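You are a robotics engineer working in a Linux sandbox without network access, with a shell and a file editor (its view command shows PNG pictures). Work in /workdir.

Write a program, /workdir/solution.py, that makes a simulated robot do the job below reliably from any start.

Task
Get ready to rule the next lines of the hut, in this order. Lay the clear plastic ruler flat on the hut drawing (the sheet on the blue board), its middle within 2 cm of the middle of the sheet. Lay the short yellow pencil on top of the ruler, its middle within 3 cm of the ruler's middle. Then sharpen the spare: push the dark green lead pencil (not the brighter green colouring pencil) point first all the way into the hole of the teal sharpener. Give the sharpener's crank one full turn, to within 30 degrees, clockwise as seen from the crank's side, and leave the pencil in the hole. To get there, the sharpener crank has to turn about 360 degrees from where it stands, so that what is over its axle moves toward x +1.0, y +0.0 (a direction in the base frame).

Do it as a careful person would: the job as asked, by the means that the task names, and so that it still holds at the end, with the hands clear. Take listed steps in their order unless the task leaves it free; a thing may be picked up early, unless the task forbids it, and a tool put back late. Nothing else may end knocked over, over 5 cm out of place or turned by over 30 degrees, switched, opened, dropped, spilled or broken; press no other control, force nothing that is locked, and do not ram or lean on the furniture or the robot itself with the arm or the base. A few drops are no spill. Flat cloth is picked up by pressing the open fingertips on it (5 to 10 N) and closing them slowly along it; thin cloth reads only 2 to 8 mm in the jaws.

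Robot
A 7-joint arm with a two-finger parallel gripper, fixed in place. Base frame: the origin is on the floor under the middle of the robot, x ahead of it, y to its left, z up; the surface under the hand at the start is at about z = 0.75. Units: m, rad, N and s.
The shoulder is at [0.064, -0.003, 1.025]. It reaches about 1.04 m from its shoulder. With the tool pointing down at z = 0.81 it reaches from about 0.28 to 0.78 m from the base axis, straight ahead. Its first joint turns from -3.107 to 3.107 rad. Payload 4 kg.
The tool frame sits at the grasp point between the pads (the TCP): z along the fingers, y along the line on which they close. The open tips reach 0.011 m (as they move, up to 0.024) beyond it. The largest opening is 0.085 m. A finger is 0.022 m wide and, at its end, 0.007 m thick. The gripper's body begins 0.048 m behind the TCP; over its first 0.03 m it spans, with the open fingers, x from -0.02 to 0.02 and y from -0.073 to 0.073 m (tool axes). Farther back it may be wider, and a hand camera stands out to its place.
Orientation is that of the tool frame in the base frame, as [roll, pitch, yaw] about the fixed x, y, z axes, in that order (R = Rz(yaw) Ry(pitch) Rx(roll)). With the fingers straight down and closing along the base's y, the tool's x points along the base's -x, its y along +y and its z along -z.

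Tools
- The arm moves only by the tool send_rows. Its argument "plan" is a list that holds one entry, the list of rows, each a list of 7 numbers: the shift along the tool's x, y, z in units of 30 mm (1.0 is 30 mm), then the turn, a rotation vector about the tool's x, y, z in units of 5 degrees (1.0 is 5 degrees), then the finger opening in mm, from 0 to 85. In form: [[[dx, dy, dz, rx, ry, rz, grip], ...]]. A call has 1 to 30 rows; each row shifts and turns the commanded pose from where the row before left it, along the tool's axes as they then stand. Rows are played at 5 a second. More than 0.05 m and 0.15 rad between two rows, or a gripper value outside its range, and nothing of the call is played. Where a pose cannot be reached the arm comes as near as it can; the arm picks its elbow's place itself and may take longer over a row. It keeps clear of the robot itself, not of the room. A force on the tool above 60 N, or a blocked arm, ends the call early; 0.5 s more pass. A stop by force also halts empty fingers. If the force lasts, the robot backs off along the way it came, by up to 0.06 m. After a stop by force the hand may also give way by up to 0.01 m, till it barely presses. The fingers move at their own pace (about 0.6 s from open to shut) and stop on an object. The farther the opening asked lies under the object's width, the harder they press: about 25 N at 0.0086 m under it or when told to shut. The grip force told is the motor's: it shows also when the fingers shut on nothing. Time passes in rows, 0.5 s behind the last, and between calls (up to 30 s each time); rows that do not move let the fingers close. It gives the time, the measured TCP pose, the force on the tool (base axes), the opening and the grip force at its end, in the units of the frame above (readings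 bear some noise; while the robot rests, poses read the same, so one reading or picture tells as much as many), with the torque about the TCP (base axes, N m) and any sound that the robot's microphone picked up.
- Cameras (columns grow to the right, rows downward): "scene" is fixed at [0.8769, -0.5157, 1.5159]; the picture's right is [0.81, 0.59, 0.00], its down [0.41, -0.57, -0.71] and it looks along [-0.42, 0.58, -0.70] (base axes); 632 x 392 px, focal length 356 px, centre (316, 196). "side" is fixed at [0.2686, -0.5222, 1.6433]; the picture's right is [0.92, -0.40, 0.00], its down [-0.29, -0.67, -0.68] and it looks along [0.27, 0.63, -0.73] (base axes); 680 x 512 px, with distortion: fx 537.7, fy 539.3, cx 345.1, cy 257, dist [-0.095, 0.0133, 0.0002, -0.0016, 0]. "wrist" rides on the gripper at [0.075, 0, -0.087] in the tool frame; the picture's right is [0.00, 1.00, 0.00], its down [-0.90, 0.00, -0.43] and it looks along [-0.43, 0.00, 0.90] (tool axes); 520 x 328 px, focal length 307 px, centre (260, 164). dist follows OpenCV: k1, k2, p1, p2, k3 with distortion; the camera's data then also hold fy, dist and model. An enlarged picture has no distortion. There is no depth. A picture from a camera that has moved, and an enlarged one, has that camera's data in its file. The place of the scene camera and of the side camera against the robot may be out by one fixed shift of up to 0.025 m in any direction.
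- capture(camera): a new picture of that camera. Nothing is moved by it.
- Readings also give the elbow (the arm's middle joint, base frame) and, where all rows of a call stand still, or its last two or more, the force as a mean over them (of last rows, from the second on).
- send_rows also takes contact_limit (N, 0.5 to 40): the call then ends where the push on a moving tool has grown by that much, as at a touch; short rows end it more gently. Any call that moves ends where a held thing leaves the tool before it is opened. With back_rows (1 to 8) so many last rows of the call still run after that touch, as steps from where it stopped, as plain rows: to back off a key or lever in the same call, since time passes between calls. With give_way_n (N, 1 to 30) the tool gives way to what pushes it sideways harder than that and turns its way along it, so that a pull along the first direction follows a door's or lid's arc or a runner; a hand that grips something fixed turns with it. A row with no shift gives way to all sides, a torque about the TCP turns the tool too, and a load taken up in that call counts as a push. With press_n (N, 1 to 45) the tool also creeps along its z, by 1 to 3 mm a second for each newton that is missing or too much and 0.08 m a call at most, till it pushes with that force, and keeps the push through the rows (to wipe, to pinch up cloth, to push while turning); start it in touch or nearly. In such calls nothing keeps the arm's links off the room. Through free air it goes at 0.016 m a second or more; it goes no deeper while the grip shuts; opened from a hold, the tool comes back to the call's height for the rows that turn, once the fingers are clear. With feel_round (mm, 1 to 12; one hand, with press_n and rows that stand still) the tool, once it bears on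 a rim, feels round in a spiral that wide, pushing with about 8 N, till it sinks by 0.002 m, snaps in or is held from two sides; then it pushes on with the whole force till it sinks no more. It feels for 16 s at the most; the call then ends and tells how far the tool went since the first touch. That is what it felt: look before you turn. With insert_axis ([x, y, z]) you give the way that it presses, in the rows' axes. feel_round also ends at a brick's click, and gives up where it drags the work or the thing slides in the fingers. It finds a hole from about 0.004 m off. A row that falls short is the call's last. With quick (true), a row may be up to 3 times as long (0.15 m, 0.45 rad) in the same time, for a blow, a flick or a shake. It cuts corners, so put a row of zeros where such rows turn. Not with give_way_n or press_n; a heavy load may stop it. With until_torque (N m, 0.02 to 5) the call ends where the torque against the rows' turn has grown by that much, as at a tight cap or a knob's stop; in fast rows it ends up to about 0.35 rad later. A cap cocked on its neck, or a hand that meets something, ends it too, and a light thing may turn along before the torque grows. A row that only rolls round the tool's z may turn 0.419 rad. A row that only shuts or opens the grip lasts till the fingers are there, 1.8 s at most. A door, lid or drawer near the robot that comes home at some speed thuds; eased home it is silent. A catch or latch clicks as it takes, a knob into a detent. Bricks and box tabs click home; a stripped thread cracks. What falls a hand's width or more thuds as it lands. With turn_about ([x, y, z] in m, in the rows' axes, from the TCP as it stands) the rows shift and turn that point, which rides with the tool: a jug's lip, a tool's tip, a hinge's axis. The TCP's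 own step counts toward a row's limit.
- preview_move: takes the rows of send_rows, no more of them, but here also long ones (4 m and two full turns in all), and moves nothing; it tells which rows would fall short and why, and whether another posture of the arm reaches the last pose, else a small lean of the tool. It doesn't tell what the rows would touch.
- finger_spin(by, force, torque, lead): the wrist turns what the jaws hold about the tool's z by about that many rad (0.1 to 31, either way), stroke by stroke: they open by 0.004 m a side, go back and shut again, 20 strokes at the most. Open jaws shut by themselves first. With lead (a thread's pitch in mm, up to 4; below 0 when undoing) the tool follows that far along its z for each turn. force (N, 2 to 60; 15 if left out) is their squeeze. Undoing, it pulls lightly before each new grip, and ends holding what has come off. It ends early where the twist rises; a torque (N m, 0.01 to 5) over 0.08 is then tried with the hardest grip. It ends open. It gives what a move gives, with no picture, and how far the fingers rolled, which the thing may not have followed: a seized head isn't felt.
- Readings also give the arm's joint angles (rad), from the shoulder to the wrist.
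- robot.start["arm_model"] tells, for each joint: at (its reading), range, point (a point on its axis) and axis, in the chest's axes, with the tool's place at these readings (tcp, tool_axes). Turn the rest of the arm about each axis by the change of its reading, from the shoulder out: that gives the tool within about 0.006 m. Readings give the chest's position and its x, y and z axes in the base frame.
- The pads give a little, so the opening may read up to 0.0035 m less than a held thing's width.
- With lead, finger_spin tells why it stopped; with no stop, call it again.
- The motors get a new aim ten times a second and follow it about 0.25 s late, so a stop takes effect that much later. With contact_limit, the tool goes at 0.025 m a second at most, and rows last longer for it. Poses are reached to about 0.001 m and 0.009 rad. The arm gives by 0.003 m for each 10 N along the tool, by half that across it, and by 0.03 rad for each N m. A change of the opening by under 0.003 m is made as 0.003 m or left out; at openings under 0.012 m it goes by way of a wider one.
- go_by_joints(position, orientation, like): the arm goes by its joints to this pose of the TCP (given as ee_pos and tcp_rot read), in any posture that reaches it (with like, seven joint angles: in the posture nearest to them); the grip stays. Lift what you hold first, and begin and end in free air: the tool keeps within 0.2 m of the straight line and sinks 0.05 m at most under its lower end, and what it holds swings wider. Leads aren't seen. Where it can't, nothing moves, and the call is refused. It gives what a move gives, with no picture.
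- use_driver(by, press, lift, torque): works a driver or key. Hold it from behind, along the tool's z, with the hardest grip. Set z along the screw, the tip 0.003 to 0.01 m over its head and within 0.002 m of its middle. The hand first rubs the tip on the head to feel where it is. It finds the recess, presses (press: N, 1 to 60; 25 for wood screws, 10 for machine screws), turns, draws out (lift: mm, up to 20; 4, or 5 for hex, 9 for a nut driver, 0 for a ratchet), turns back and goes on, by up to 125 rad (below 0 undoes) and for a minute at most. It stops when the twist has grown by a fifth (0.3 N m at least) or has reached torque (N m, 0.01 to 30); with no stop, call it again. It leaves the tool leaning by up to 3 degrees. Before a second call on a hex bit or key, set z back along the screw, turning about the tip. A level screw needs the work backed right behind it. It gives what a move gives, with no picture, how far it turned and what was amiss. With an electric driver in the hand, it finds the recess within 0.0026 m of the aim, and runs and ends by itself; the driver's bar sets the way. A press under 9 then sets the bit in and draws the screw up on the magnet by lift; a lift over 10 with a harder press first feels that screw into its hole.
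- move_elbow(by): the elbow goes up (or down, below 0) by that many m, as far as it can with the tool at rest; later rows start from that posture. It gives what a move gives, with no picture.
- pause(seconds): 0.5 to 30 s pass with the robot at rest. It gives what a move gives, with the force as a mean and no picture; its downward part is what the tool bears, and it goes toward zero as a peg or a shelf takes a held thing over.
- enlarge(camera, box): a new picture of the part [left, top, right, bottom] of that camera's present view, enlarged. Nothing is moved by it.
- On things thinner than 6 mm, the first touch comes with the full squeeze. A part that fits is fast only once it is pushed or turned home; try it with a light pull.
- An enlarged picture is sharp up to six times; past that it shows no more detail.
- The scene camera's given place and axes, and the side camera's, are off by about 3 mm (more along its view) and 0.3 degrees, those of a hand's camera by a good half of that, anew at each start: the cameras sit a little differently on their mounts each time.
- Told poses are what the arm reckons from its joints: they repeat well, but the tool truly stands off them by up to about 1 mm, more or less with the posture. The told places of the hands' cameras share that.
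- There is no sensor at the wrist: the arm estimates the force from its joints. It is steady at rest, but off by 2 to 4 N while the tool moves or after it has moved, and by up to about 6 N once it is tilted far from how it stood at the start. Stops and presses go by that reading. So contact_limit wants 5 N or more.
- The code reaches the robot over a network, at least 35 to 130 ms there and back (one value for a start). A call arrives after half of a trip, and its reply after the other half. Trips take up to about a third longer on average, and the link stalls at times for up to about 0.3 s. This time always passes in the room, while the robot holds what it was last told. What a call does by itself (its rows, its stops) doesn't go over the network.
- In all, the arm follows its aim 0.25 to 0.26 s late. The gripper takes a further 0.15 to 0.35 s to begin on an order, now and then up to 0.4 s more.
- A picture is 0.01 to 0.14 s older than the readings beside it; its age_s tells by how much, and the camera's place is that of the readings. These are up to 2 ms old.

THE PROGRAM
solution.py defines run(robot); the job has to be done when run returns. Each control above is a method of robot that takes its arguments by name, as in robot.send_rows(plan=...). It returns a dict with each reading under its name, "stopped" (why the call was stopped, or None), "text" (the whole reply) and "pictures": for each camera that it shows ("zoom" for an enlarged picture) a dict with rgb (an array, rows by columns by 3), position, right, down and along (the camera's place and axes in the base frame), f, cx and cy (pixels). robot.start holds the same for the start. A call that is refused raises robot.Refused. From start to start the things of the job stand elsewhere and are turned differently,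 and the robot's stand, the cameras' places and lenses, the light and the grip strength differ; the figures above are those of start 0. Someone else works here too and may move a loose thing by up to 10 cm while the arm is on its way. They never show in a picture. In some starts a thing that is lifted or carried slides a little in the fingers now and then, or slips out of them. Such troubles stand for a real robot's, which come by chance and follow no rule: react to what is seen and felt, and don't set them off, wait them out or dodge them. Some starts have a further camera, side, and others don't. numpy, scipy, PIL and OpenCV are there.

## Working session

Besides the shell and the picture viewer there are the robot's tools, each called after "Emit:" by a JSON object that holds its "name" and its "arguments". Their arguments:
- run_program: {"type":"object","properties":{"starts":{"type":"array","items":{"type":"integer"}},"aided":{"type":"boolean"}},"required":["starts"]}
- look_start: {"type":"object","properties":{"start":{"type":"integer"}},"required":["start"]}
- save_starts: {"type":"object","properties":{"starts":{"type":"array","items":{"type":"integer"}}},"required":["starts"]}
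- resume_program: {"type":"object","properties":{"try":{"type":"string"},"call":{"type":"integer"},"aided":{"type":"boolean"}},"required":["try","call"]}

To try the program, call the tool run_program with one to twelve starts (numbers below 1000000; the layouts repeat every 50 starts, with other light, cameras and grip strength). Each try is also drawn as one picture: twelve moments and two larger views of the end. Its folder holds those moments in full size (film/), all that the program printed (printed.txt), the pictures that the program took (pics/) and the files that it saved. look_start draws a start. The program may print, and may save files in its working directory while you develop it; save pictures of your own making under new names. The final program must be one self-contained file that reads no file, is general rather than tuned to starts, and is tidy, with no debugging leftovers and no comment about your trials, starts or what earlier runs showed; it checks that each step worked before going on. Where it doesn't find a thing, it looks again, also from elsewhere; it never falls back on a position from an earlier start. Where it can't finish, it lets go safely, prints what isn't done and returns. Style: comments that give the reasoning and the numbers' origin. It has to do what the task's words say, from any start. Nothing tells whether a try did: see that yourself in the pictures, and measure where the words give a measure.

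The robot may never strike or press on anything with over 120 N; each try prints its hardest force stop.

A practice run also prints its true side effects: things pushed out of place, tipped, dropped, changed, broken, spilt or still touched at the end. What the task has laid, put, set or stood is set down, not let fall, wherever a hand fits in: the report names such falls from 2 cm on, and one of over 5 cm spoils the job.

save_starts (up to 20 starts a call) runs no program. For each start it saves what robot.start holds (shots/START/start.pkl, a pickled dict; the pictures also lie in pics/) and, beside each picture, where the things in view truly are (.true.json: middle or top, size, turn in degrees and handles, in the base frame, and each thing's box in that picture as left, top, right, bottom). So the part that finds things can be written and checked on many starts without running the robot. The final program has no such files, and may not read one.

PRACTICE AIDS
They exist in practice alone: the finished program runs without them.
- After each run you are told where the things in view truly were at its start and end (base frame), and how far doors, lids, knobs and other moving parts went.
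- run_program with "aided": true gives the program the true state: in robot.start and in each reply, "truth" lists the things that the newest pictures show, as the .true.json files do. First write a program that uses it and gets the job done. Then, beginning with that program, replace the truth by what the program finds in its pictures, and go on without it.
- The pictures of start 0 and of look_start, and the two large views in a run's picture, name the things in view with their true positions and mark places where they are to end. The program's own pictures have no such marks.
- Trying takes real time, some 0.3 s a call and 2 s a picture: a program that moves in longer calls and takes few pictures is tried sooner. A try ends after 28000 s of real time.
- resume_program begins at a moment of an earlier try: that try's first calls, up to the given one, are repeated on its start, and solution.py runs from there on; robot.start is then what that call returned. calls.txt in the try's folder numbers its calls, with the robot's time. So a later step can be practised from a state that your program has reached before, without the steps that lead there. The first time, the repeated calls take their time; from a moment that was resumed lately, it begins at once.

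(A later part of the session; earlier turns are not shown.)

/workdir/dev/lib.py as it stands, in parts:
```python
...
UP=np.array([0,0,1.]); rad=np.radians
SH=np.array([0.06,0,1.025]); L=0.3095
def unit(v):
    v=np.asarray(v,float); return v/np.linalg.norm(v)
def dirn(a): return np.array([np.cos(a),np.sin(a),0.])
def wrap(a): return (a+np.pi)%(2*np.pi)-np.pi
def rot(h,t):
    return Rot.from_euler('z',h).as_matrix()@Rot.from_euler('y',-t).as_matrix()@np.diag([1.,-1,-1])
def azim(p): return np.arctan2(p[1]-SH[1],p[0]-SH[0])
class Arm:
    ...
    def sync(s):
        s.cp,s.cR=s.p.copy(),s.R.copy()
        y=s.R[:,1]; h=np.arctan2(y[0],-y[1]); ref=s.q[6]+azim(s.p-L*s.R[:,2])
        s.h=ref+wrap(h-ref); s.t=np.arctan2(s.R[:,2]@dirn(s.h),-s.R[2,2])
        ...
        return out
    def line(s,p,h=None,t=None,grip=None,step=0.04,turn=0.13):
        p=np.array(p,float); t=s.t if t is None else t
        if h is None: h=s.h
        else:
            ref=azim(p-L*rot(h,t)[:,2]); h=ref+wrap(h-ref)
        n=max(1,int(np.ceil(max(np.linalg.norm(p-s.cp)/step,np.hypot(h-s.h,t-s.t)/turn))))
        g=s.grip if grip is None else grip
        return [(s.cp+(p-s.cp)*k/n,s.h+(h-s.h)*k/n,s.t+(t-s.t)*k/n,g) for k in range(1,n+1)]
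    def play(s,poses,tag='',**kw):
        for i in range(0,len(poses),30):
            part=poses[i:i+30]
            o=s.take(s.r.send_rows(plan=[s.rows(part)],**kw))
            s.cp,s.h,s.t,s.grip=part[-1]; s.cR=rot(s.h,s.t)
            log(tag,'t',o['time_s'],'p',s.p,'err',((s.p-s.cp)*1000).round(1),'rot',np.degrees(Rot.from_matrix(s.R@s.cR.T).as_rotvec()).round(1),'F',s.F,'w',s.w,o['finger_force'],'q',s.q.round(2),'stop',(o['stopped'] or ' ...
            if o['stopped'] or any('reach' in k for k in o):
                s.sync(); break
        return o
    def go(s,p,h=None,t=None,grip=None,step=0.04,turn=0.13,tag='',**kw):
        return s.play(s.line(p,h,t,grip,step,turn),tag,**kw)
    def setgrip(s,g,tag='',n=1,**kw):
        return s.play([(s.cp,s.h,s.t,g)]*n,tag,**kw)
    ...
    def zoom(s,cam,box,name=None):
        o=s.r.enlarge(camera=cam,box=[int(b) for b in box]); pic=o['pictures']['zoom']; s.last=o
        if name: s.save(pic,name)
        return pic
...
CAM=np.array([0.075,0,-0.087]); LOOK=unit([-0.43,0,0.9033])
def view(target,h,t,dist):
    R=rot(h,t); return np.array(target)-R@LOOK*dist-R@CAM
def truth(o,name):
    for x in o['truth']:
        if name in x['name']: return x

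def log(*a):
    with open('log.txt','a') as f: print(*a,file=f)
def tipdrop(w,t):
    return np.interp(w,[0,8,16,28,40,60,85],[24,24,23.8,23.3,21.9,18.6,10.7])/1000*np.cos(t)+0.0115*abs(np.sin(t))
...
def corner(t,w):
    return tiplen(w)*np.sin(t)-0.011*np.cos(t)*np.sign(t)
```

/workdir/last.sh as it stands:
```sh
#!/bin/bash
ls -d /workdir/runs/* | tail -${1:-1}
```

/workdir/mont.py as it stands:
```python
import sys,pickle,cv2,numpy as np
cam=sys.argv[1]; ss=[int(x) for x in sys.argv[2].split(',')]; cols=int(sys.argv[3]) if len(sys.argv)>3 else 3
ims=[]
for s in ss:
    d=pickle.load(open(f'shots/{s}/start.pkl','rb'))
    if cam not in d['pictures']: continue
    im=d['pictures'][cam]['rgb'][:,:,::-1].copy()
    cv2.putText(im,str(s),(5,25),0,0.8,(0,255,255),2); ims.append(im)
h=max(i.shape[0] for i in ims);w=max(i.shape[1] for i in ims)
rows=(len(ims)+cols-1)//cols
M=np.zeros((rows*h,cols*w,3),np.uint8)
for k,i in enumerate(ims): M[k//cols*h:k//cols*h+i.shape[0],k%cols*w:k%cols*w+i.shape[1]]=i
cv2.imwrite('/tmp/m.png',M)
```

View /tmp/m.png

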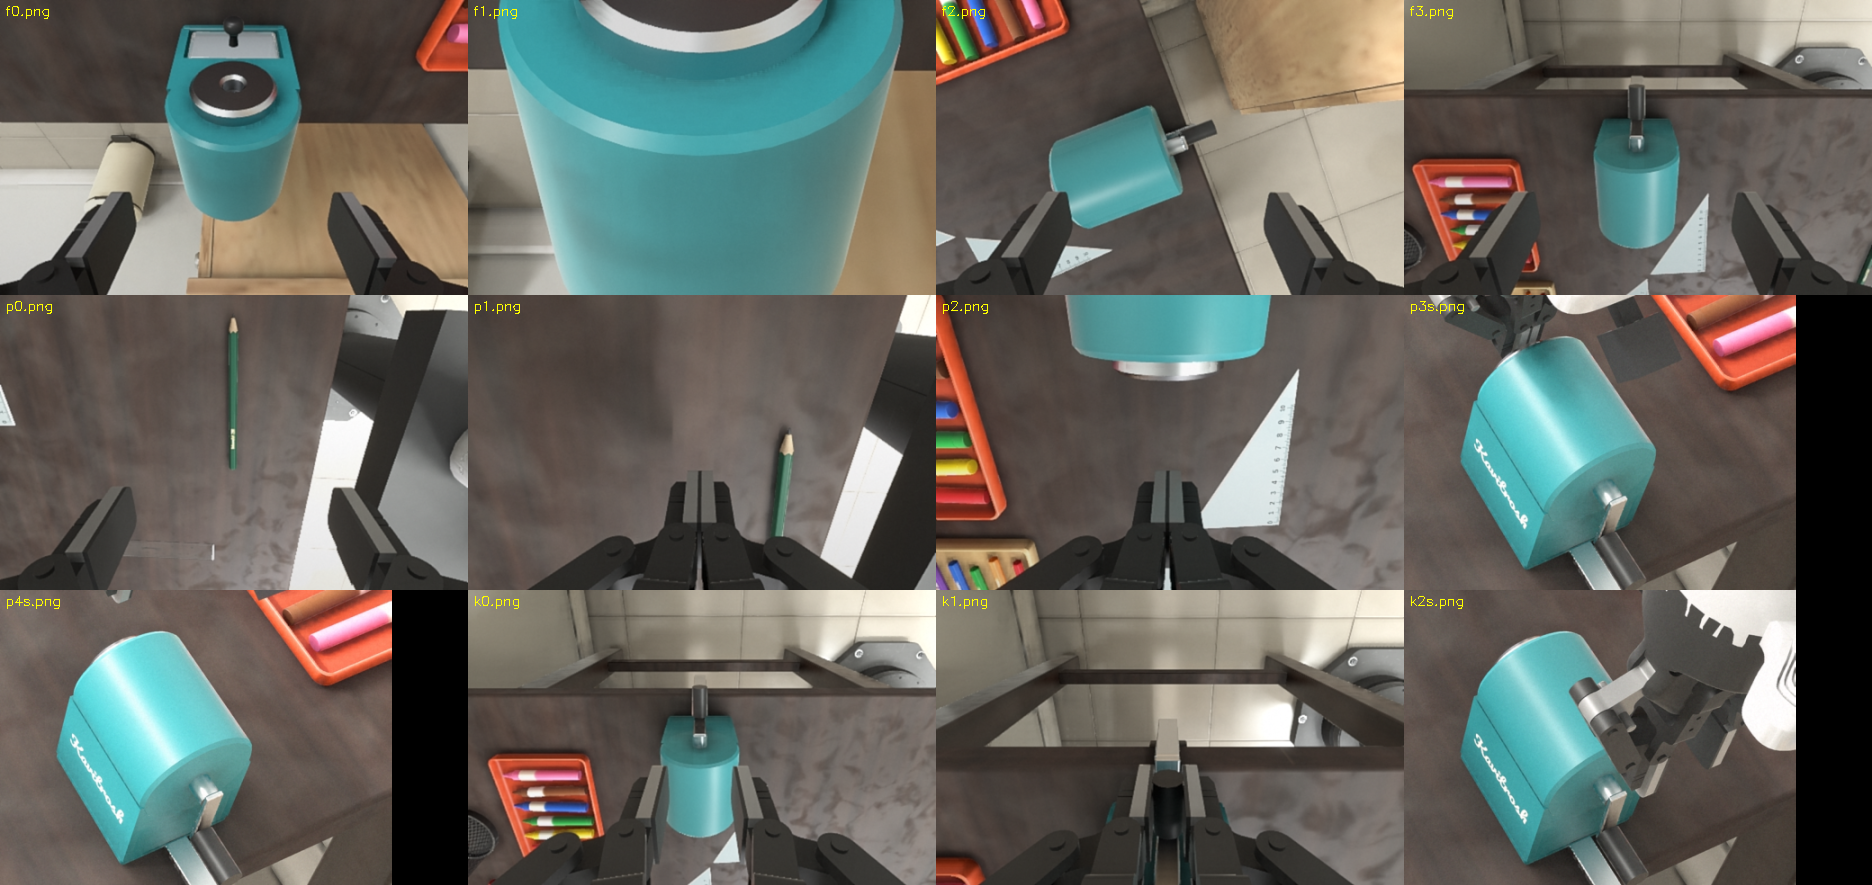

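```bash
cd /workdir; python3 - <<'E'
import pickle,numpy as np
from scipy.spatial.transform import Rotation as Rot
np.set_printoptions(precision=3,suppress=True,linewidth=200)
for s in range(0,50,3):
    d=pickle.load(open(f'shots/{s}/start.pkl','rb')); p=d['pictures']['wrist']; R=Rot.from_euler('xyz',d['tcp_rot']).as_matrix(); sc=d['pictures']['scene']
    print(s,p['rgb'].shape[:2],p['f'],p.get('dist'),R.T@(p['position']-d['ee_pos']),R.T@p['along'],'| sc',sc['rgb'].shape[:2],sc['f'],sc.get('dist'),sc['position'],'|',np.array(d['tcp_rot']),d['joint angles'][6], np.array(d['arm_model']['point'][0]), d['chest position'][2])
E
python3 mont.py wrist 1,5,9,14,22,31,38,44 4
```

```text
0 (328, 520) 307.4 None [ 0.074  0.001 -0.086] [-0.429  0.     0.903] | sc (392, 632) 356.1 None [ 0.877 -0.516  1.516] | [ 3.141  0.    -3.142] 2.149 [ 0.06   0.    -0.128] 1.0251
3 (328, 520) 307.4 None [ 0.075 -0.001 -0.087] [-0.43  -0.002  0.903] | sc (392, 632) 448.8 None [ 0.482 -0.611  1.451] | [ 3.14  0.   -3.14] 2.429 [ 0.06   0.    -0.128] 1.0249
6 (328, 520) 307.4 None [ 0.075 -0.001 -0.087] [-0.43   0.001  0.903] | sc (392, 632) 364.3 None [ 0.483 -0.508  1.742] | [3.142 0.    3.142] -2.297 [ 0.06   0.    -0.128] 1.0248
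9 (328, 520) 307.4 None [ 0.075  0.001 -0.087] [-0.43   0.     0.903] | sc (392, 632) 387.7 None [ 0.345 -0.729  1.683] | [-3.14   0.002  3.141] 2.635 [ 0.06   0.    -0.128] 1.0247
12 (328, 520) 307.4 None [ 0.076 -0.001 -0.087] [-0.431 -0.     0.902] | sc (392, 632) 359.3 None [ 0.203 -0.574  1.754] | [-3.14  0.   -3.14] -2.309 [ 0.06   0.    -0.128] 1.0245
15 (328, 520) 307.4 None [ 0.074  0.001 -0.087] [-0.429 -0.002  0.903] | sc (392, 632) 406.0 None [ 0.679 -0.581  1.579] | [3.141 0.002 3.142] -2.48 [ 0.06   0.    -0.128] 1.0248
18 (328, 520) 307.4 None [ 0.075 -0.001 -0.087] [-0.429  0.001  0.903] | sc (392, 632) 386.3 None [ 0.537 -0.451  1.736] | [ 3.14  -0.002  3.14 ] 2.555 [ 0.06   0.    -0.128] 1.0248
21 (328, 520) 307.4 None [ 0.076  0.    -0.087] [-0.431 -0.002  0.903] | sc (392, 632) 423.9 None [ 0.548 -0.626  1.543] | [ 3.141  0.    -3.141] -2.286 [ 0.06   0.    -0.128] 1.0249
24 (328, 520) 307.4 None [ 0.076  0.001 -0.087] [-0.432  0.     0.902] | sc (392, 632) 396.7 None [ 0.797 -0.22   1.704] | [-3.141  0.     3.141] 2.489 [ 0.06   0.    -0.128] 1.0248
27 (328, 520) 307.4 None [ 0.076  0.001 -0.087] [-0.43   0.     0.903] | sc (392, 632) 405.2 None [ 0.685 -0.589  1.428] | [-3.142  0.003 -3.138] 2.061 [ 0.06   0.    -0.128] 1.0249
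30 (328, 520) 307.4 None [ 0.075  0.001 -0.087] [-0.431 -0.     0.903] | sc (392, 632) 538.5 None [ 0.187 -0.597  1.633] | [ 3.14   0.002 -3.141] -2.386 [ 0.06   0.    -0.128] 1.0247
33 (328, 520) 307.4 None [ 0.075  0.001 -0.087] [-0.43  -0.001  0.903] | sc (392, 632) 380.2 None [ 0.523 -0.433  1.754] | [3.141 0.    3.14 ] 2.475 [ 0.06   0.    -0.128] 1.0248
36 (328, 520) 307.4 None [ 0.074 -0.001 -0.087] [-0.429  0.001  0.903] | sc (392, 632) 415.4 None [ 0.835 -0.575  1.423] | [3.14  0.    3.141] 2.463 [ 0.06   0.    -0.128] 1.0249
39 (328, 520) 307.4 None [ 0.076 -0.001 -0.087] [-0.43  -0.003  0.903] | sc (392, 632) 538.5 None [ 0.518 -0.755  1.915] | [ 3.139  0.    -3.138] 2.56 [ 0.06   0.    -0.128] 1.0248
42 (328, 520) 307.4 None [ 0.074 -0.    -0.086] [-0.43  -0.002  0.903] | sc (392, 632) 375.2 None [ 0.837 -0.493  1.519] | [-3.142  0.     3.142] 2.368 [ 0.06   0.    -0.128] 1.0248
45 (328, 520) 307.4 None [ 0.076 -0.001 -0.087] [-0.43   0.001  0.903] | sc (392, 632) 391.7 None [ 0.864 -0.274  1.689] | [-3.14   0.002  3.141] 2.553 [ 0.06   0.    -0.128] 1.0247
48 (328, 520) 307.4 None [ 0.075 -0.001 -0.087] [-0.432 -0.002  0.902] | sc (392, 632) 418.7 None [ 0.896 -0.44   1.451] | [3.141 0.    3.14 ] 2.452 [ 0.06   0.    -0.128] 1.0248
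```

View /tmp/m.png

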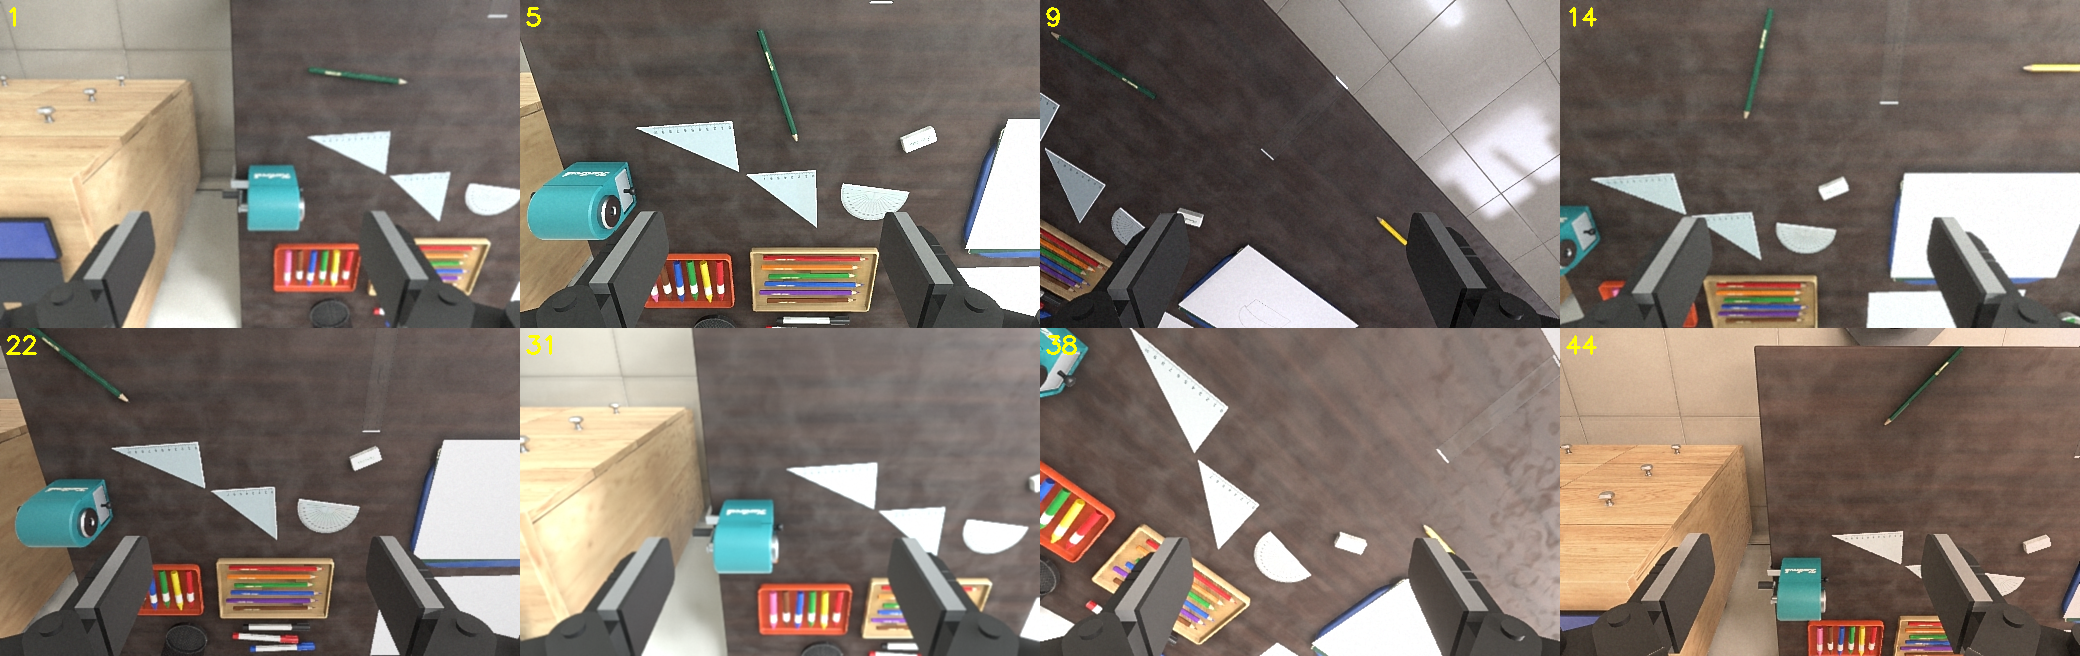

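```bash
cd /workdir; python3 - <<'E'
s=open('dev/lib.py').read()
old=s[s.index("    def line("):s.index("    def play(")]
new='''    def line(s,p,h=None,t=None,grip=None,step=0.04,turn=0.13,arc=False):
        p=np.array(p,float); t=s.t if t is None else t
        if h is None: h=s.h
        else:
            ref=azim(p-L*rot(h,t)[:,2]); h=ref+wrap(h-ref)
        g=s.grip if grip is None else grip
        k=np.linspace(0,1,201); H=s.h+(h-s.h)*k; T=s.t+(t-s.t)*k; P=s.cp+np.outer(k,p-s.cp)
        if arc:
            lean=L*np.sin(T)[:,None]*np.stack([np.cos(H),np.sin(H),0*H],1); W=P-lean-SH
            r=np.hypot(W[[0,-1],0],W[[0,-1],1]); a=np.arctan2(W[[0,-1],1],W[[0,-1],0])
            r=r[0]+(r[1]-r[0])*k; a=a[0]+(a[1]-a[0])*k
            P[:,0]=SH[0]+r*np.cos(a)+lean[:,0]; P[:,1]=SH[1]+r*np.sin(a)+lean[:,1]
        d=np.linalg.norm(np.diff(P,axis=0),axis=1).max()*200
        n=max(1,int(np.ceil(max(d/step,np.hypot(h-s.h,t-s.t)/turn))))
        return [(np.array([np.interp(i/n,k,P[:,j]) for j in range(3)]),s.h+(h-s.h)*i/n,s.t+(t-s.t)*i/n,g) for i in range(1,n+1)]
    def fly(s,p,h,t,grip=None,tag=''):
        o=s.play(s.line(p,h,t,grip,arc=True),tag)
        if np.linalg.norm(s.p-p)>0.003:
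            s.sync(); o=s.go(p,h,t,tag=tag+'!again')
        return o
    def settle(s,p,tol=0.0005):
        for i in range(3):
            if np.linalg.norm(s.p-p)<tol: break
            s.cp=s.p.copy(); s.go(p,tag='settle')
    def touch(s,z,expect):
        p=s.cp.copy()
        for i in range(4):
            s.go([p[0],p[1],z],step=0.0015,contact_limit=5,tag='touch')
            if s.p[2]<expect+0.0008: break
'''
s=s.replace(old,new)
s=s.replace("            if o['stopped'] or any","            s.watch(o)\n            if o['stopped'] or any")
s=s.replace("    def setgrip(","""    seen={}
    def watch(s,o):
        for n in ('clear ruler','short yellow','green soft','drawing of'):
            t=truth(o,n)
            if t:
                v=(t['centre'],t.get('yaw'),t.get('tilt'))
                if s.seen.get(n,v)!=v: log('     >>',n,v,'in tool',(s.R.T@(np.array(t['centre'])-s.p)*1000).round(0))
                s.seen[n]=v
    def setgrip(""")
s+='''
def margin(p,h,t):
    W=np.array(p)-L*rot(h,t)[:,2]; d=np.linalg.norm(W-SH)
    return min(d-0.255,0.724-d,(2.95-abs(wrap(h-azim(W))))*0.1)
def tcp_for(c,h,t,w,z):
    g=np.array(c)-dirn(h)*corner(t,w); g[2]=z+tipdrop(w,t); return g
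def camat(c,h,t): return np.array(c)-rot(h,t)@CAM
'''
open('dev/lib.py','w').write(s)
E
cat > dev/e9.py <<'E'
def run(robot):
    a=Arm(robot)
    T={n:truth(robot.start,n) for n in ['ruler','yellow','green soft','hole','crank','pad']}
    H=np.array(T['hole']['top']); ax=unit(T['crank']['axis']); hn=np.arctan2(ax[1],ax[0]); dx=dirn(hn-np.pi/2)
    S=np.array(T['pad']['top'])-0.005*dx+0.002*ax; D=H+0.049*ax; P=np.array(T['crank']['pivot'])
    def now(n):
        t=truth(a.o,n) or T[n]; T[n]=t; return np.array(t['centre']),rad(t['yaw'])
    def Z(name,box=(0,0,520,328)): a.zoom('wrist',box,name)
    # survey
    for i,y in enumerate((0.2,0.0,-0.2,-0.4,-0.6)):
        c=S-0.25*dx+y*ax; c[2]=1.19
        a.fly(camat(c,hn,rad(16)),hn,rad(16),grip=85,tag='survey'); Z(f'sv{i}',(92,0,428,212))
    C=(D+P)/2
    a.fly(camat(C+[0,0,0.26],azim(C),rad(16)),azim(C),rad(16),tag='top'); Z('sh0',(92,0,428,212))
    for i,(tg,h,t) in enumerate(((D,hn-0.6,-22),(D,hn+0.6,-22),(P,hn+np.pi,-15))):
        p=view(tg,h,rad(t),0.2); a.fly(p,h,rad(t),tag='shv'); Z(f'sh{i+1}',(130,75,390,239))
    a.go(a.cp+[0,0,0.05],tag='up')
    h=azim(S); c=S-0.22*dirn(h); c[2]=1.1
    a.fly(camat(c,h,rad(42)),h,rad(42),tag='sheetview'); Z('sheet0')
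    # ruler
    c,y=now('ruler'); t=rad(8)
    h=max((y,y+np.pi),key=lambda h:min(margin(tcp_for(c,h,t,28,0.75),h,t),0.02)-0.001*abs(wrap(h-azim(c))))
    held=False
    for k in range(5):
        c,y=now('ruler'); h=y+np.pi*round((h-y)/np.pi); g=tcp_for(c,h,t,28,0.75)
        a.fly(g+[0,0,0.065],h,t,grip=85,tag='rlook'); Z(f'ru{k}a')
        if np.linalg.norm(now('ruler')[0]-c)>0.003: continue
        a.go(g+[0,0,0.008],grip=50,step=0.02,tag='rlow'); Z(f'ru{k}b')
        if np.linalg.norm(now('ruler')[0]-c)>0.003: a.go(a.cp+[0,0,0.06]); continue
        a.setgrip(35); a.touch(g[2]-0.005,g[2]); a.setgrip(29.6,'pre'); a.go(a.cp-[0,0,0.0007],tag='press'); a.setgrip(26.2,'PINCH')
        a.go(a.cp+[0,0,0.012],step=0.003,tag='lift')
        if now('ruler')[0][2]>0.755: held=True; Z('ru_held'); break
        a.go(a.cp+[0,0,0.03],grip=40)
    if not held: return
    hs=azim(S); ts=next(rad(x) for x in range(8,40) if margin(tcp_for(S,hs,rad(x),28,0.763),hs,rad(x))>0)
    gs=tcp_for(S,hs,ts,28,0.763); up=0.012+0.079*np.sin(ts-t)
    a.go([a.cp[0],a.cp[1],g[2]+0.028],step=0.008,tag='lift2')
    mid=gs.copy(); mid[2]=a.cp[2]
    while margin(mid,hs,t)<0: mid-=0.01*dirn(hs)
    a.go(mid,hs,t,step=0.025,turn=0.1,tag='carry'); a.go(gs+[0,0,up],hs,ts,step=0.015,turn=0.05,tag='carry2'); Z('ru_over')
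    a.go(gs+[0,0,0.004],step=0.003,tag='lower'); a.touch(gs[2]-0.004,gs[2]); a.go(a.cp+[0,0,0.001],tag='ease'); a.setgrip(34,'open'); a.go(a.cp+[0,0,0.01],step=0.005,tag='up'); a.go(a.cp+[0,0,0.06],grip=85,step=0.03,tag='up'); Z('ru_laid')
    # yellow
    for k in range(4):
        c,y=now('yellow'); Rc,Ry=now('ruler'); hs=Ry+np.pi*round((hs-Ry)/np.pi)
        t,h=next((rad(x),h) for x in range(0,45) for h in sorted((y,y+np.pi),key=lambda h:abs(wrap(h-azim(c)))) if margin(tcp_for(c,h,rad(x),8,0.75),h,rad(x))>0 and margin(tcp_for(Rc,hs,rad(x),8,0.78),hs,rad(x))>0)
        g=tcp_for(c,h,t,8,0.75)
        a.fly(g+[0,0,0.065],h,t,grip=85,tag='ylook'); Z(f'ye{k}a')
        if np.linalg.norm(now('yellow')[0]-c)>0.003: continue
        a.go(g+[0,0,0.008],grip=40,step=0.02,tag='ylow'); Z(f'ye{k}b')
        if np.linalg.norm(now('yellow')[0]-c)>0.003: a.go(a.cp+[0,0,0.06]); continue
        a.setgrip(20); a.touch(g[2]-0.005,g[2]); a.go(a.cp+[0,0,0.001]); a.setgrip(0,'close'); break
    a.go(a.cp+[0,0,0.028],step=0.008,tag='lift'); Z('ye_held')
    gs=tcp_for(Rc,hs,t,8,0.766); a.go([gs[0],gs[1],a.cp[2]],hs,t,step=0.025,turn=0.1,tag='carry'); Z('ye_over')
    a.touch(gs[2]-0.005,gs[2]+0.001); a.setgrip(15,'open'); a.go(a.cp+[0,0,0.012],step=0.005,tag='up'); a.go(a.cp+[0,0,0.06],grip=85,step=0.03,tag='up'); Z('ye_laid')
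    # green
    for k in range(4):
        c,h=now('green soft')
        t=next(rad(x) for x in (0,6,-6,12,-12,18,-18,24,0) if margin(tcp_for(c,h,rad(x),8,0.75),h,rad(x))>0 or x==24)
        g=tcp_for(c,h,t,8,0.75)
        a.fly(g+[0,0,0.075],h,t,grip=85,tag='glook'); Z(f'gr{k}a')
        if np.linalg.norm(now('green soft')[0]-c)>0.003: continue
        a.go(g+[0,0,0.008],grip=40,step=0.02,tag='glow'); Z(f'gr{k}b')
        if np.linalg.norm(now('green soft')[0]-c)>0.003: a.go(a.cp+[0,0,0.06]); continue
        a.setgrip(20); a.touch(g[2]-0.005,g[2]); a.go(a.cp+[0,0,0.001]); a.setgrip(0,'close'); break
    Z('gr_grip',(100,0,420,202)); off=a.p-np.array([c[0],c[1],0.7535]); off=np.array([off@dirn(h),off[2]])
    a.go(a.cp+[0,0,0.028],step=0.008,tag='lift'); Z('gr_held',(100,0,420,202))
    hi=hn+np.pi; pre=D+ax*(0.075+0.012)-ax*off[0]+UP*off[1]
    a.go([*(pre+0.02*ax)[:2],a.cp[2]],hi,t,step=0.025,turn=0.1,tag='carry'); a.go(pre+0.02*ax,step=0.02,tag='rise'); a.go(pre,step=0.01,tag='pre'); a.settle(pre); Z('gr_pre',(100,0,420,202))
    a.go(pre-ax*0.074,step=0.003,contact_limit=8,tag='INSERT'); Z('gr_in',(100,0,420,202))
    a.setgrip(16,'open'); a.go(a.cp+[0,0,0.03],step=0.01,tag='up'); a.go(a.cp+[0,0,0.06],grip=85,step=0.03,tag='up'); Z('gr_left')
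    k=np.array(T['crank']['handles'][0]); r=0.035; C=k+[0,0,r]-0.002*ax; side=np.cross(ax,UP)
    a.fly(C+[0,0,0.11],hi,0,grip=30,tag='overk'); a.go(C+[0,0,0.012-r],step=0.015,tag='downk'); a.setgrip(10,'close')
    for i in range(4):
        a.play([(C+[0,0,0.012]-r*(np.cos(x)*UP+np.sin(x)*side),a.h,0,10) for x in rad(np.arange(1,13)*7.5+90*i)],f'turn{i}')
    a.setgrip(30,'open'); a.go(a.cp+[0,0,0.12],step=0.02,grip=30,tag='up')
    a.fly(view(P,hi,rad(-15),0.2),hi,rad(-15),grip=85,tag='shv'); Z('sh_end',(130,75,390,239))
E
cat dev/lib.py dev/e9.py > solution.py
```

```text
(no output)
```

Emit:
{"name": "run_program", "arguments": {"starts": [24], "aided": true}}

```text
start 24: the program ran to its end; ended at 164 s after 109 calls; force stops 0; side effects: none; picture: runs/013_start24/film.png
truly, at the start (base frame, m): clear ruler middle [0.445, 0.334, 0.751], turned 0.0 degrees; green writing pad top [0.66, 0.648, 0.763], turned -90.0 degrees; short yellow pencil middle [0.354, 0.644, 0.754], turned -90.0 degrees; green soft lead pencil middle [0.283, 0.321, 0.754], turned 121.0 degrees; hole of the pencil sharpener top [0.65, -0.046, 0.824], turned -90.0 degrees; sharpener crank middle [0.65, -0.097, 0.8], turned to 0.0 degrees (shut 0.0, open 360.0)
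truly, at the end (base frame, m): clear ruler middle [0.656, 0.655, 0.764], turned 53.0 degrees; green writing pad top [0.66, 0.647, 0.763], turned -90.0 degrees; short yellow pencil middle [0.657, 0.655, 0.768], turned -128.0 degrees; green soft lead pencil middle [0.65, 0.029, 0.821], turned -90.0 degrees; hole of the pencil sharpener top [0.65, -0.046, 0.824], turned -90.0 degrees; sharpener crank middle [0.65, -0.097, 0.8], turned to 359.7 degrees (shut 0.0, open 360.0); pink wax crayon middle [0.837, -0.005, 0.759], turned 0.0 degrees; brown wax crayon middle [0.833, 0.018, 0.759], turned 2.0 degrees; long set square middle [0.599, 0.084, 0.751], turned -86.0 degrees; blue wax crayon middle [0.837, 0.041, 0.759], turned -2.0 degrees; orange crayon tray middle [0.835, 0.05, 0.757], turned -90.0 degrees; green wax crayon middle [0.833, 0.064, 0.759], turned 0.0 degrees; ink pad middle [0.684, -0.41, 0.855], turned -90.0 degrees; yellow wax crayon middle [0.837, 0.087, 0.759], turned 2.0 degrees; ink pad lid middle [0.759, -0.41, 0.867], turned to 170.0 degrees (shut 0.0, open 170.0); red wax crayon middle [0.833, 0.11, 0.759], turned -2.0 degrees
truly, parts that move: sharpener crank turns from 0 (shut) to 360 (open) degrees: 0 at the start, 0 to 359.7 on the way, 359.7 at the end; lamp shade turns from -50 (shut) to 50 (open) degrees: -0 at the start, -0 to -0 on the way, -0 at the end; shavings drawer slides from 0 (shut) to 50 (open) mm: 0 at the start, 0 to 0 on the way, 0 at the end; ink pad lid turns from 0 (shut) to 170 (open) degrees: 170 at the start, 170 to 170 on the way, 170 at the end
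```

```bash
cd /workdir; cat > lg.sh <<'E'
#!/bin/bash
sed -E "s/ q \[[^]]*\]//; s/rot \[[^]]*\]//; s/stop  \[\]//; s/\[\('mean force.*//; s/stopped in row ([0-9]+): (.{25}).*/S\1 \2/; s/ +/ /g" $1/log.txt | cut -c1-150
E
chmod +x lg.sh; ./lg.sh $(./last.sh) | grep -vE "^(survey|up|settle| t)"
```

```text
top t 17.0 p [ 0.6034 -0.0335 0.981 ] err [1.4 0.5 1.3] F [0.5 1.8 0.5] w 0.0853 0.1 
shv t 19.9 p [0.6764 0.0399 0.9083] err [ 0.9 -0.4 1.6] F [ 2. 0.8 -1.1] w 0.0853 0.1 
shv t 22.7 p [0.6258 0.0404 0.9082] err [1.3 0.1 1.5] F [ 1.1 -0.1 -1. ] w 0.0853 0.1 
shv t 29.4 p [ 0.6521 -0.1117 0.9137] err [2.1 0.1 2.1] F [0.1 0.6 0.3] w 0.0853 0.0 
shv!again t 30.2 p [ 0.6492 -0.112 0.9107] err [-0.8 -0.2 -0.9] F [ 1.3 -0.2 0.6] w 0.0853 0.1 
sheetview t 37.4 p [0.5073 0.489 0.9828] err [-0.8 -0.6 -2.4] F [-1.1 0.6 -0.4] w 0.0853 0.0 
rlook t 39.8 p [0.4526 0.3331 0.8377] err [-0.1 -0.9 -2. ] F [-0.1 -0.4 0.1] w 0.0853 0.1 
rlow t 41.2 p [0.4527 0.3332 0.7799] err [ 0. -0.8 -2.8] F [0.2 0.2 0.2] w 0.05 0.1 
touch t 44.8 p [0.4528 0.3333 0.774 ] err [ 0.1 -0.7 4.3] F [ 1.7 -0.1 0.6] w 0.0353 0.1 stop S8 the force on the tool cha
pre t 46.1 p [0.4531 0.3333 0.7744] err [0.3 0. 0.4] F [2.5 1.1 0.1] w 0.0292 0.2 
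press t 47.0 p [0.4531 0.3333 0.7744] err [0.3 0. 1.1] F [2. 1. 1.6] w 0.0292 0.8 
PINCH t 48.0 p [0.4531 0.3329 0.775 ] err [ 0.3 -0.4 1.7] F [1.6 0.2 2.3] w 0.0252 5.5 stop 
 >> clear ruler ([0.445, 0.333, 0.751], 0.0, 0) in tool [-11. -0. 23.]
lift t 49.1 p [0.452 0.3328 0.7807] err [-0.8 -0.5 -4.6] F [ 0.5 0. -0.7] w 0.0265 0.5 stop S4 the held thing left the t
 >> clear ruler ([0.445, 0.332, 0.751], 0.0, 0) in tool [-11. 1. 28.]
rlook t 51.4 p [0.453 0.3321 0.8399] err [0.3 0.1 0.2] F [0.3 0.9 0.2] w 0.0853 0.1 
rlow t 52.8 p [0.4534 0.3318 0.7829] err [ 0.7 -0.2 0.2] F [ 0.2 -0.2 -0.5] w 0.05 0.0 
touch t 56.6 p [0.4528 0.3322 0.7741] err [0.1 0.2 4.4] F [-0.6 0.8 0.3] w 0.0353 0.0 stop S9 the force on the tool cha
pre t 57.8 p [0.4528 0.3322 0.7745] err [0. 0. 0.4] F [-0.4 -0.2 0.6] w 0.03 0.2 
press t 58.7 p [0.4528 0.3322 0.7745] err [0. 0. 1.1] F [-0.7 -0.3 1.9] w 0.03 0.1 
PINCH t 59.9 p [0.453 0.3322 0.775 ] err [0.2 0. 1.6] F [ 0.3 -0.3 3.3] w 0.0256 4.9 stop 
 >> clear ruler ([0.445, 0.333, 0.751], 0.0, 0) in tool [-11. -1. 23.]
lift t 61.6 p [0.4525 0.3319 0.7854] err [-0.3 -0.3 0. ] F [ 0.4 0.2 -0.5] w 0.0248 3.7 
 >> clear ruler ([0.445, 0.332, 0.761], 0.0, 0) in tool [-11. -0. 23.]
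lift2 t 63.0 p [0.4529 0.332 0.8025] err [ 0.1 -0.2 -0.2] F [ 0.2 0.5 -1.8] w 0.0248 3.7 
 >> clear ruler ([0.445, 0.332, 0.778], 0.0, 0) in tool [-11. 0. 23.]
carry t 66.0 p [0.5725 0.5593 0.8025] err [ 0.3 -0.3 -0.2] F [ 0.4 0.3 -1. ] w 0.0248 3.4 
 >> clear ruler ([0.567, 0.554, 0.778], 48.0, 0) in tool [-11. -1. 23.]
carry2 t 68.6 p [0.6535 0.6475 0.8316] err [ 0.2 -0.6 -0.2] F [-0.9 0.4 0.1] w 0.0252 3.9 
 >> clear ruler ([0.655, 0.649, 0.806], 48.0, 23) in tool [-11. 0. 23.]
lower t 72.0 p [0.6534 0.6482 0.7928] err [ 0.1 0.1 -0.1] F [0.3 1.1 0.6] w 0.0252 3.9 
 >> clear ruler ([0.655, 0.65, 0.768], 48.0, 3) in tool [-11. -0. 22.]
touch t 73.8 p [0.6539 0.6487 0.7896] err [0.6 0.6 4.7] F [-1.1 0.8 3.7] w 0.0256 4.5 
 >> clear ruler ([0.656, 0.65, 0.765], 48.0, 1) in tool [-11. 1. 22.]
ease t 74.7 p [0.6541 0.6491 0.7896] err [0.8 1. 3.7] F [-2.1 0.7 3.3] w 0.0256 4.7 
 >> clear ruler ([0.656, 0.651, 0.765], 48.0, 0) in tool [-10. 0. 22.]
open t 75.9 p [0.653 0.6493 0.7889] err [-0.3 1.2 3. ] F [-0.3 0.7 3.3] w 0.034 0.0 stop 
 >> clear ruler ([0.657, 0.653, 0.764], 51.0, 0) in tool [-8. 0. 24.]
 >> drawing of ([0.656, 0.649, 0.763], None, None) in tool [-12. 2. 23.]
 >> clear ruler ([0.657, 0.655, 0.764], 52.0, 0) in tool [-11. -2. 32.]
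ylook t 81.4 p [0.354 0.64 0.8404] err [-0. -0.6 -1. ] F [0.7 0.2 0.3] w 0.0853 0.0 
ylow t 83.3 p [0.3542 0.6399 0.7837] err [ 0.2 -0.7 -0.7] F [ 0.9 1. -0.3] w 0.0399 0.0 
touch t 87.2 p [0.3542 0.6407 0.7759] err [0.2 0.1 4.5] F [-0.3 -0.2 1.4] w 0.0204 0.0 stop S9 the force on the tool cha
close t 89.3 p [0.3542 0.6407 0.7768] err [ 0. 0. -0.1] F [-0.2 1.1 -0.4] w 0.008 25.6 stop 
 >> short yellow ([0.355, 0.644, 0.754], -90.0, 0) in tool [-9. 1. 21.]
lift t 90.7 p [0.3542 0.6403 0.8045] err [ 0. -0.4 -0.4] F [-0.5 0.4 -0.5] w 0.008 25.8 
 >> short yellow ([0.355, 0.644, 0.782], -90.0, 0) in tool [-9. 1. 21.]
carry t 94.1 p [0.6547 0.6524 0.8048] err [-0.2 0.1 -0.1] F [-0.2 0.6 -0.3] w 0.008 26.1 
 >> short yellow ([0.657, 0.655, 0.782], -128.0, 0) in tool [-9. 0. 21.]
touch t 97.3 p [0.6542 0.6525 0.7912] err [-0.7 0.2 3.8] F [-1.2 -0.1 3. ] w 0.008 25.7 
 >> short yellow ([0.657, 0.655, 0.768], -128.0, 0) in tool [-9. 1. 22.]
open t 98.6 p [0.6552 0.6519 0.7905] err [ 0.3 -0.4 3.1] F [-1.1 0.5 3.4] w 0.0145 0.1 stop 
 >> clear ruler ([0.656, 0.656, 0.764], 52.0, 0) in tool [-11. -2. 24.]
 >> short yellow ([0.657, 0.656, 0.768], -128.0, 0) in tool [-8. -1. 21.]
 >> clear ruler ([0.656, 0.655, 0.764], 53.0, 0) in tool [-16. -0. 33.]
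 >> short yellow ([0.657, 0.655, 0.768], -128.0, 0) in tool [-14. 1. 29.]
glook t 105.6 p [0.282 0.3199 0.8482] err [-1. -1.1 -0.8] F [1.3 0.3 0.1] w 0.0853 0.1 
glow t 107.7 p [0.2828 0.3202 0.7813] err [-0.2 -0.8 -0.7] F [0.6 0.7 1.1] w 0.0397 0.0 
touch t 111.4 p [0.2833 0.3205 0.7739] err [ 0.3 -0.5 4.9] F [ 0.8 -0.4 1.9] w 0.0195 0.3 stop S8 the force on the tool cha
close t 113.5 p [0.2831 0.3204 0.7751] err [-0.2 -0.1 0.2] F [1.3 0.3 0. ] w 0.008 25.9 stop 
lift t 115.1 p [0.2827 0.3199 0.8027] err [-0.6 -0.6 -0.2] F [ 1.5 0.6 -1.1] w 0.008 25.6 
 >> green soft ([0.283, 0.321, 0.782], 121.0, 0) in tool [ 1. 1. 21.]
carry t 122.0 p [0.5799 0.1491 0.8033] err [-0.7 -1.2 0.4] F [ 0.2 1.6 -0.1] w 0.008 25.8 
 >> green soft ([0.581, 0.149, 0.782], -50.0, 1) in tool [ 1. -1. 21.]
carry t 124.0 p [0.6489 0.109 0.8031] err [-1.1 -1.6 0.2] F [1.1 0.2 0.1] w 0.008 25.7 
 >> green soft ([0.649, 0.109, 0.782], -90.0, 1) in tool [ 0. -0. 21.]
rise t 125.2 p [0.6488 0.1094 0.8471] err [-1.2 -1.2 1.5] F [ 1.3 0.5 -0.2] w 0.008 25.6 
 >> green soft ([0.649, 0.109, 0.826], -90.0, 1) in tool [ 0. -0. 21.]
pre t 126.5 p [0.6489 0.0889 0.8463] err [-1.1 -1.7 0.7] F [1. 1.4 0.3] w 0.008 25.8 
 >> green soft ([0.649, 0.089, 0.825], -90.0, 1) in tool [-0. -0. 21.]
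 >> green soft ([0.65, 0.091, 0.824], -90.0, 1) in tool [ 0. -0. 21.]
 >> green soft ([0.651, 0.09, 0.824], -90.0, 1) in tool [-0. -1. 22.]
 >> green soft ([0.65, 0.091, 0.825], -90.0, 1) in tool [ 0. -0. 21.]
INSERT t 134.7 p [0.6493 0.0288 0.8461] err [-0.7 12.2 0.5] F [1.2 1.3 0.3] w 0.008 26.0 stop S24 the force on the tool cha
 >> green soft ([0.65, 0.029, 0.825], -90.0, 2) in tool [ 0. -1. 21.]
open t 136.2 p [0.6493 0.0289 0.8461] err [0. 0.1 0. ] F [1.5 1.1 0.2] w 0.016 0.0 
 >> green soft ([0.65, 0.029, 0.821], -90.0, 4) in tool [-0. -1. 25.]
overk t 141.4 p [ 0.6496 -0.1084 0.9351] err [-0.4 0.6 1.1] F [ 1.8 -0.1 -0.1] w 0.03 0.1 
downk t 143.9 p [ 0.649 -0.1102 0.8018] err [-1. -1.2 0.8] F [ 0.8 1. -0.1] w 0.03 0.1 
close t 146.0 p [ 0.6488 -0.1102 0.8016] err [-1.2 -1.2 0.6] F [0.4 0.9 0. ] w 0.0137 16.6 stop 
turn0 t 149.0 p [ 0.6149 -0.1096 0.8353] err [-0.1 -0.6 -0.7] F [ 4.6 -0.9 -3.9] w 0.0141 17.0 
turn1 t 152.1 p [ 0.6479 -0.1093 0.8729] err [-2.1 -0.3 1.9] F [-2.7 0.2 1.7] w 0.0137 16.4 
turn2 t 155.1 p [ 0.6844 -0.1093 0.8372] err [-0.6 -0.3 1.2] F [-2.1 0.6 2.1] w 0.0137 16.3 
turn3 t 158.2 p [ 0.6497 -0.1094 0.7993] err [-0.3 -0.4 -1.7] F [ 2.7 1.2 -5.1] w 0.0137 16.9 
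open t 159.8 p [ 0.6497 -0.1095 0.7994] err [-0.3 -0.5 -1.6] F [ 0.3 1.1 -1.1] w 0.03 0.0 stop 
shv t 163.6 p [ 0.6492 -0.111 0.9126] err [-0.8 0.8 1. ] F [ 1. 0.8 -0.1] w 0.0853 0.0 
```

```bash
cd /workdir; python3 - <<'E'
s=open('dev/e9.py').read()
s=s.replace("a.go(a.cp+[0,0,0.001],tag='ease'); a.setgrip(34","a.go([*a.cp[:2],a.p[2]+0.0015],tag='ease'); a.setgrip(34")
s=s.replace("a.touch(gs[2]-0.005,gs[2]+0.001); a.setgrip(15","a.touch(gs[2]-0.004,gs[2]+0.001); a.go([*a.cp[:2],a.p[2]+0.0005],tag='ease'); a.setgrip(15")
s=s.replace("a.setgrip(26.2,'PINCH')","a.setgrip(26.4,'PINCH')")
open('dev/e9.py','w').write(s)
E
cat dev/lib.py dev/e9.py > solution.py
```

```text
(no output)
```

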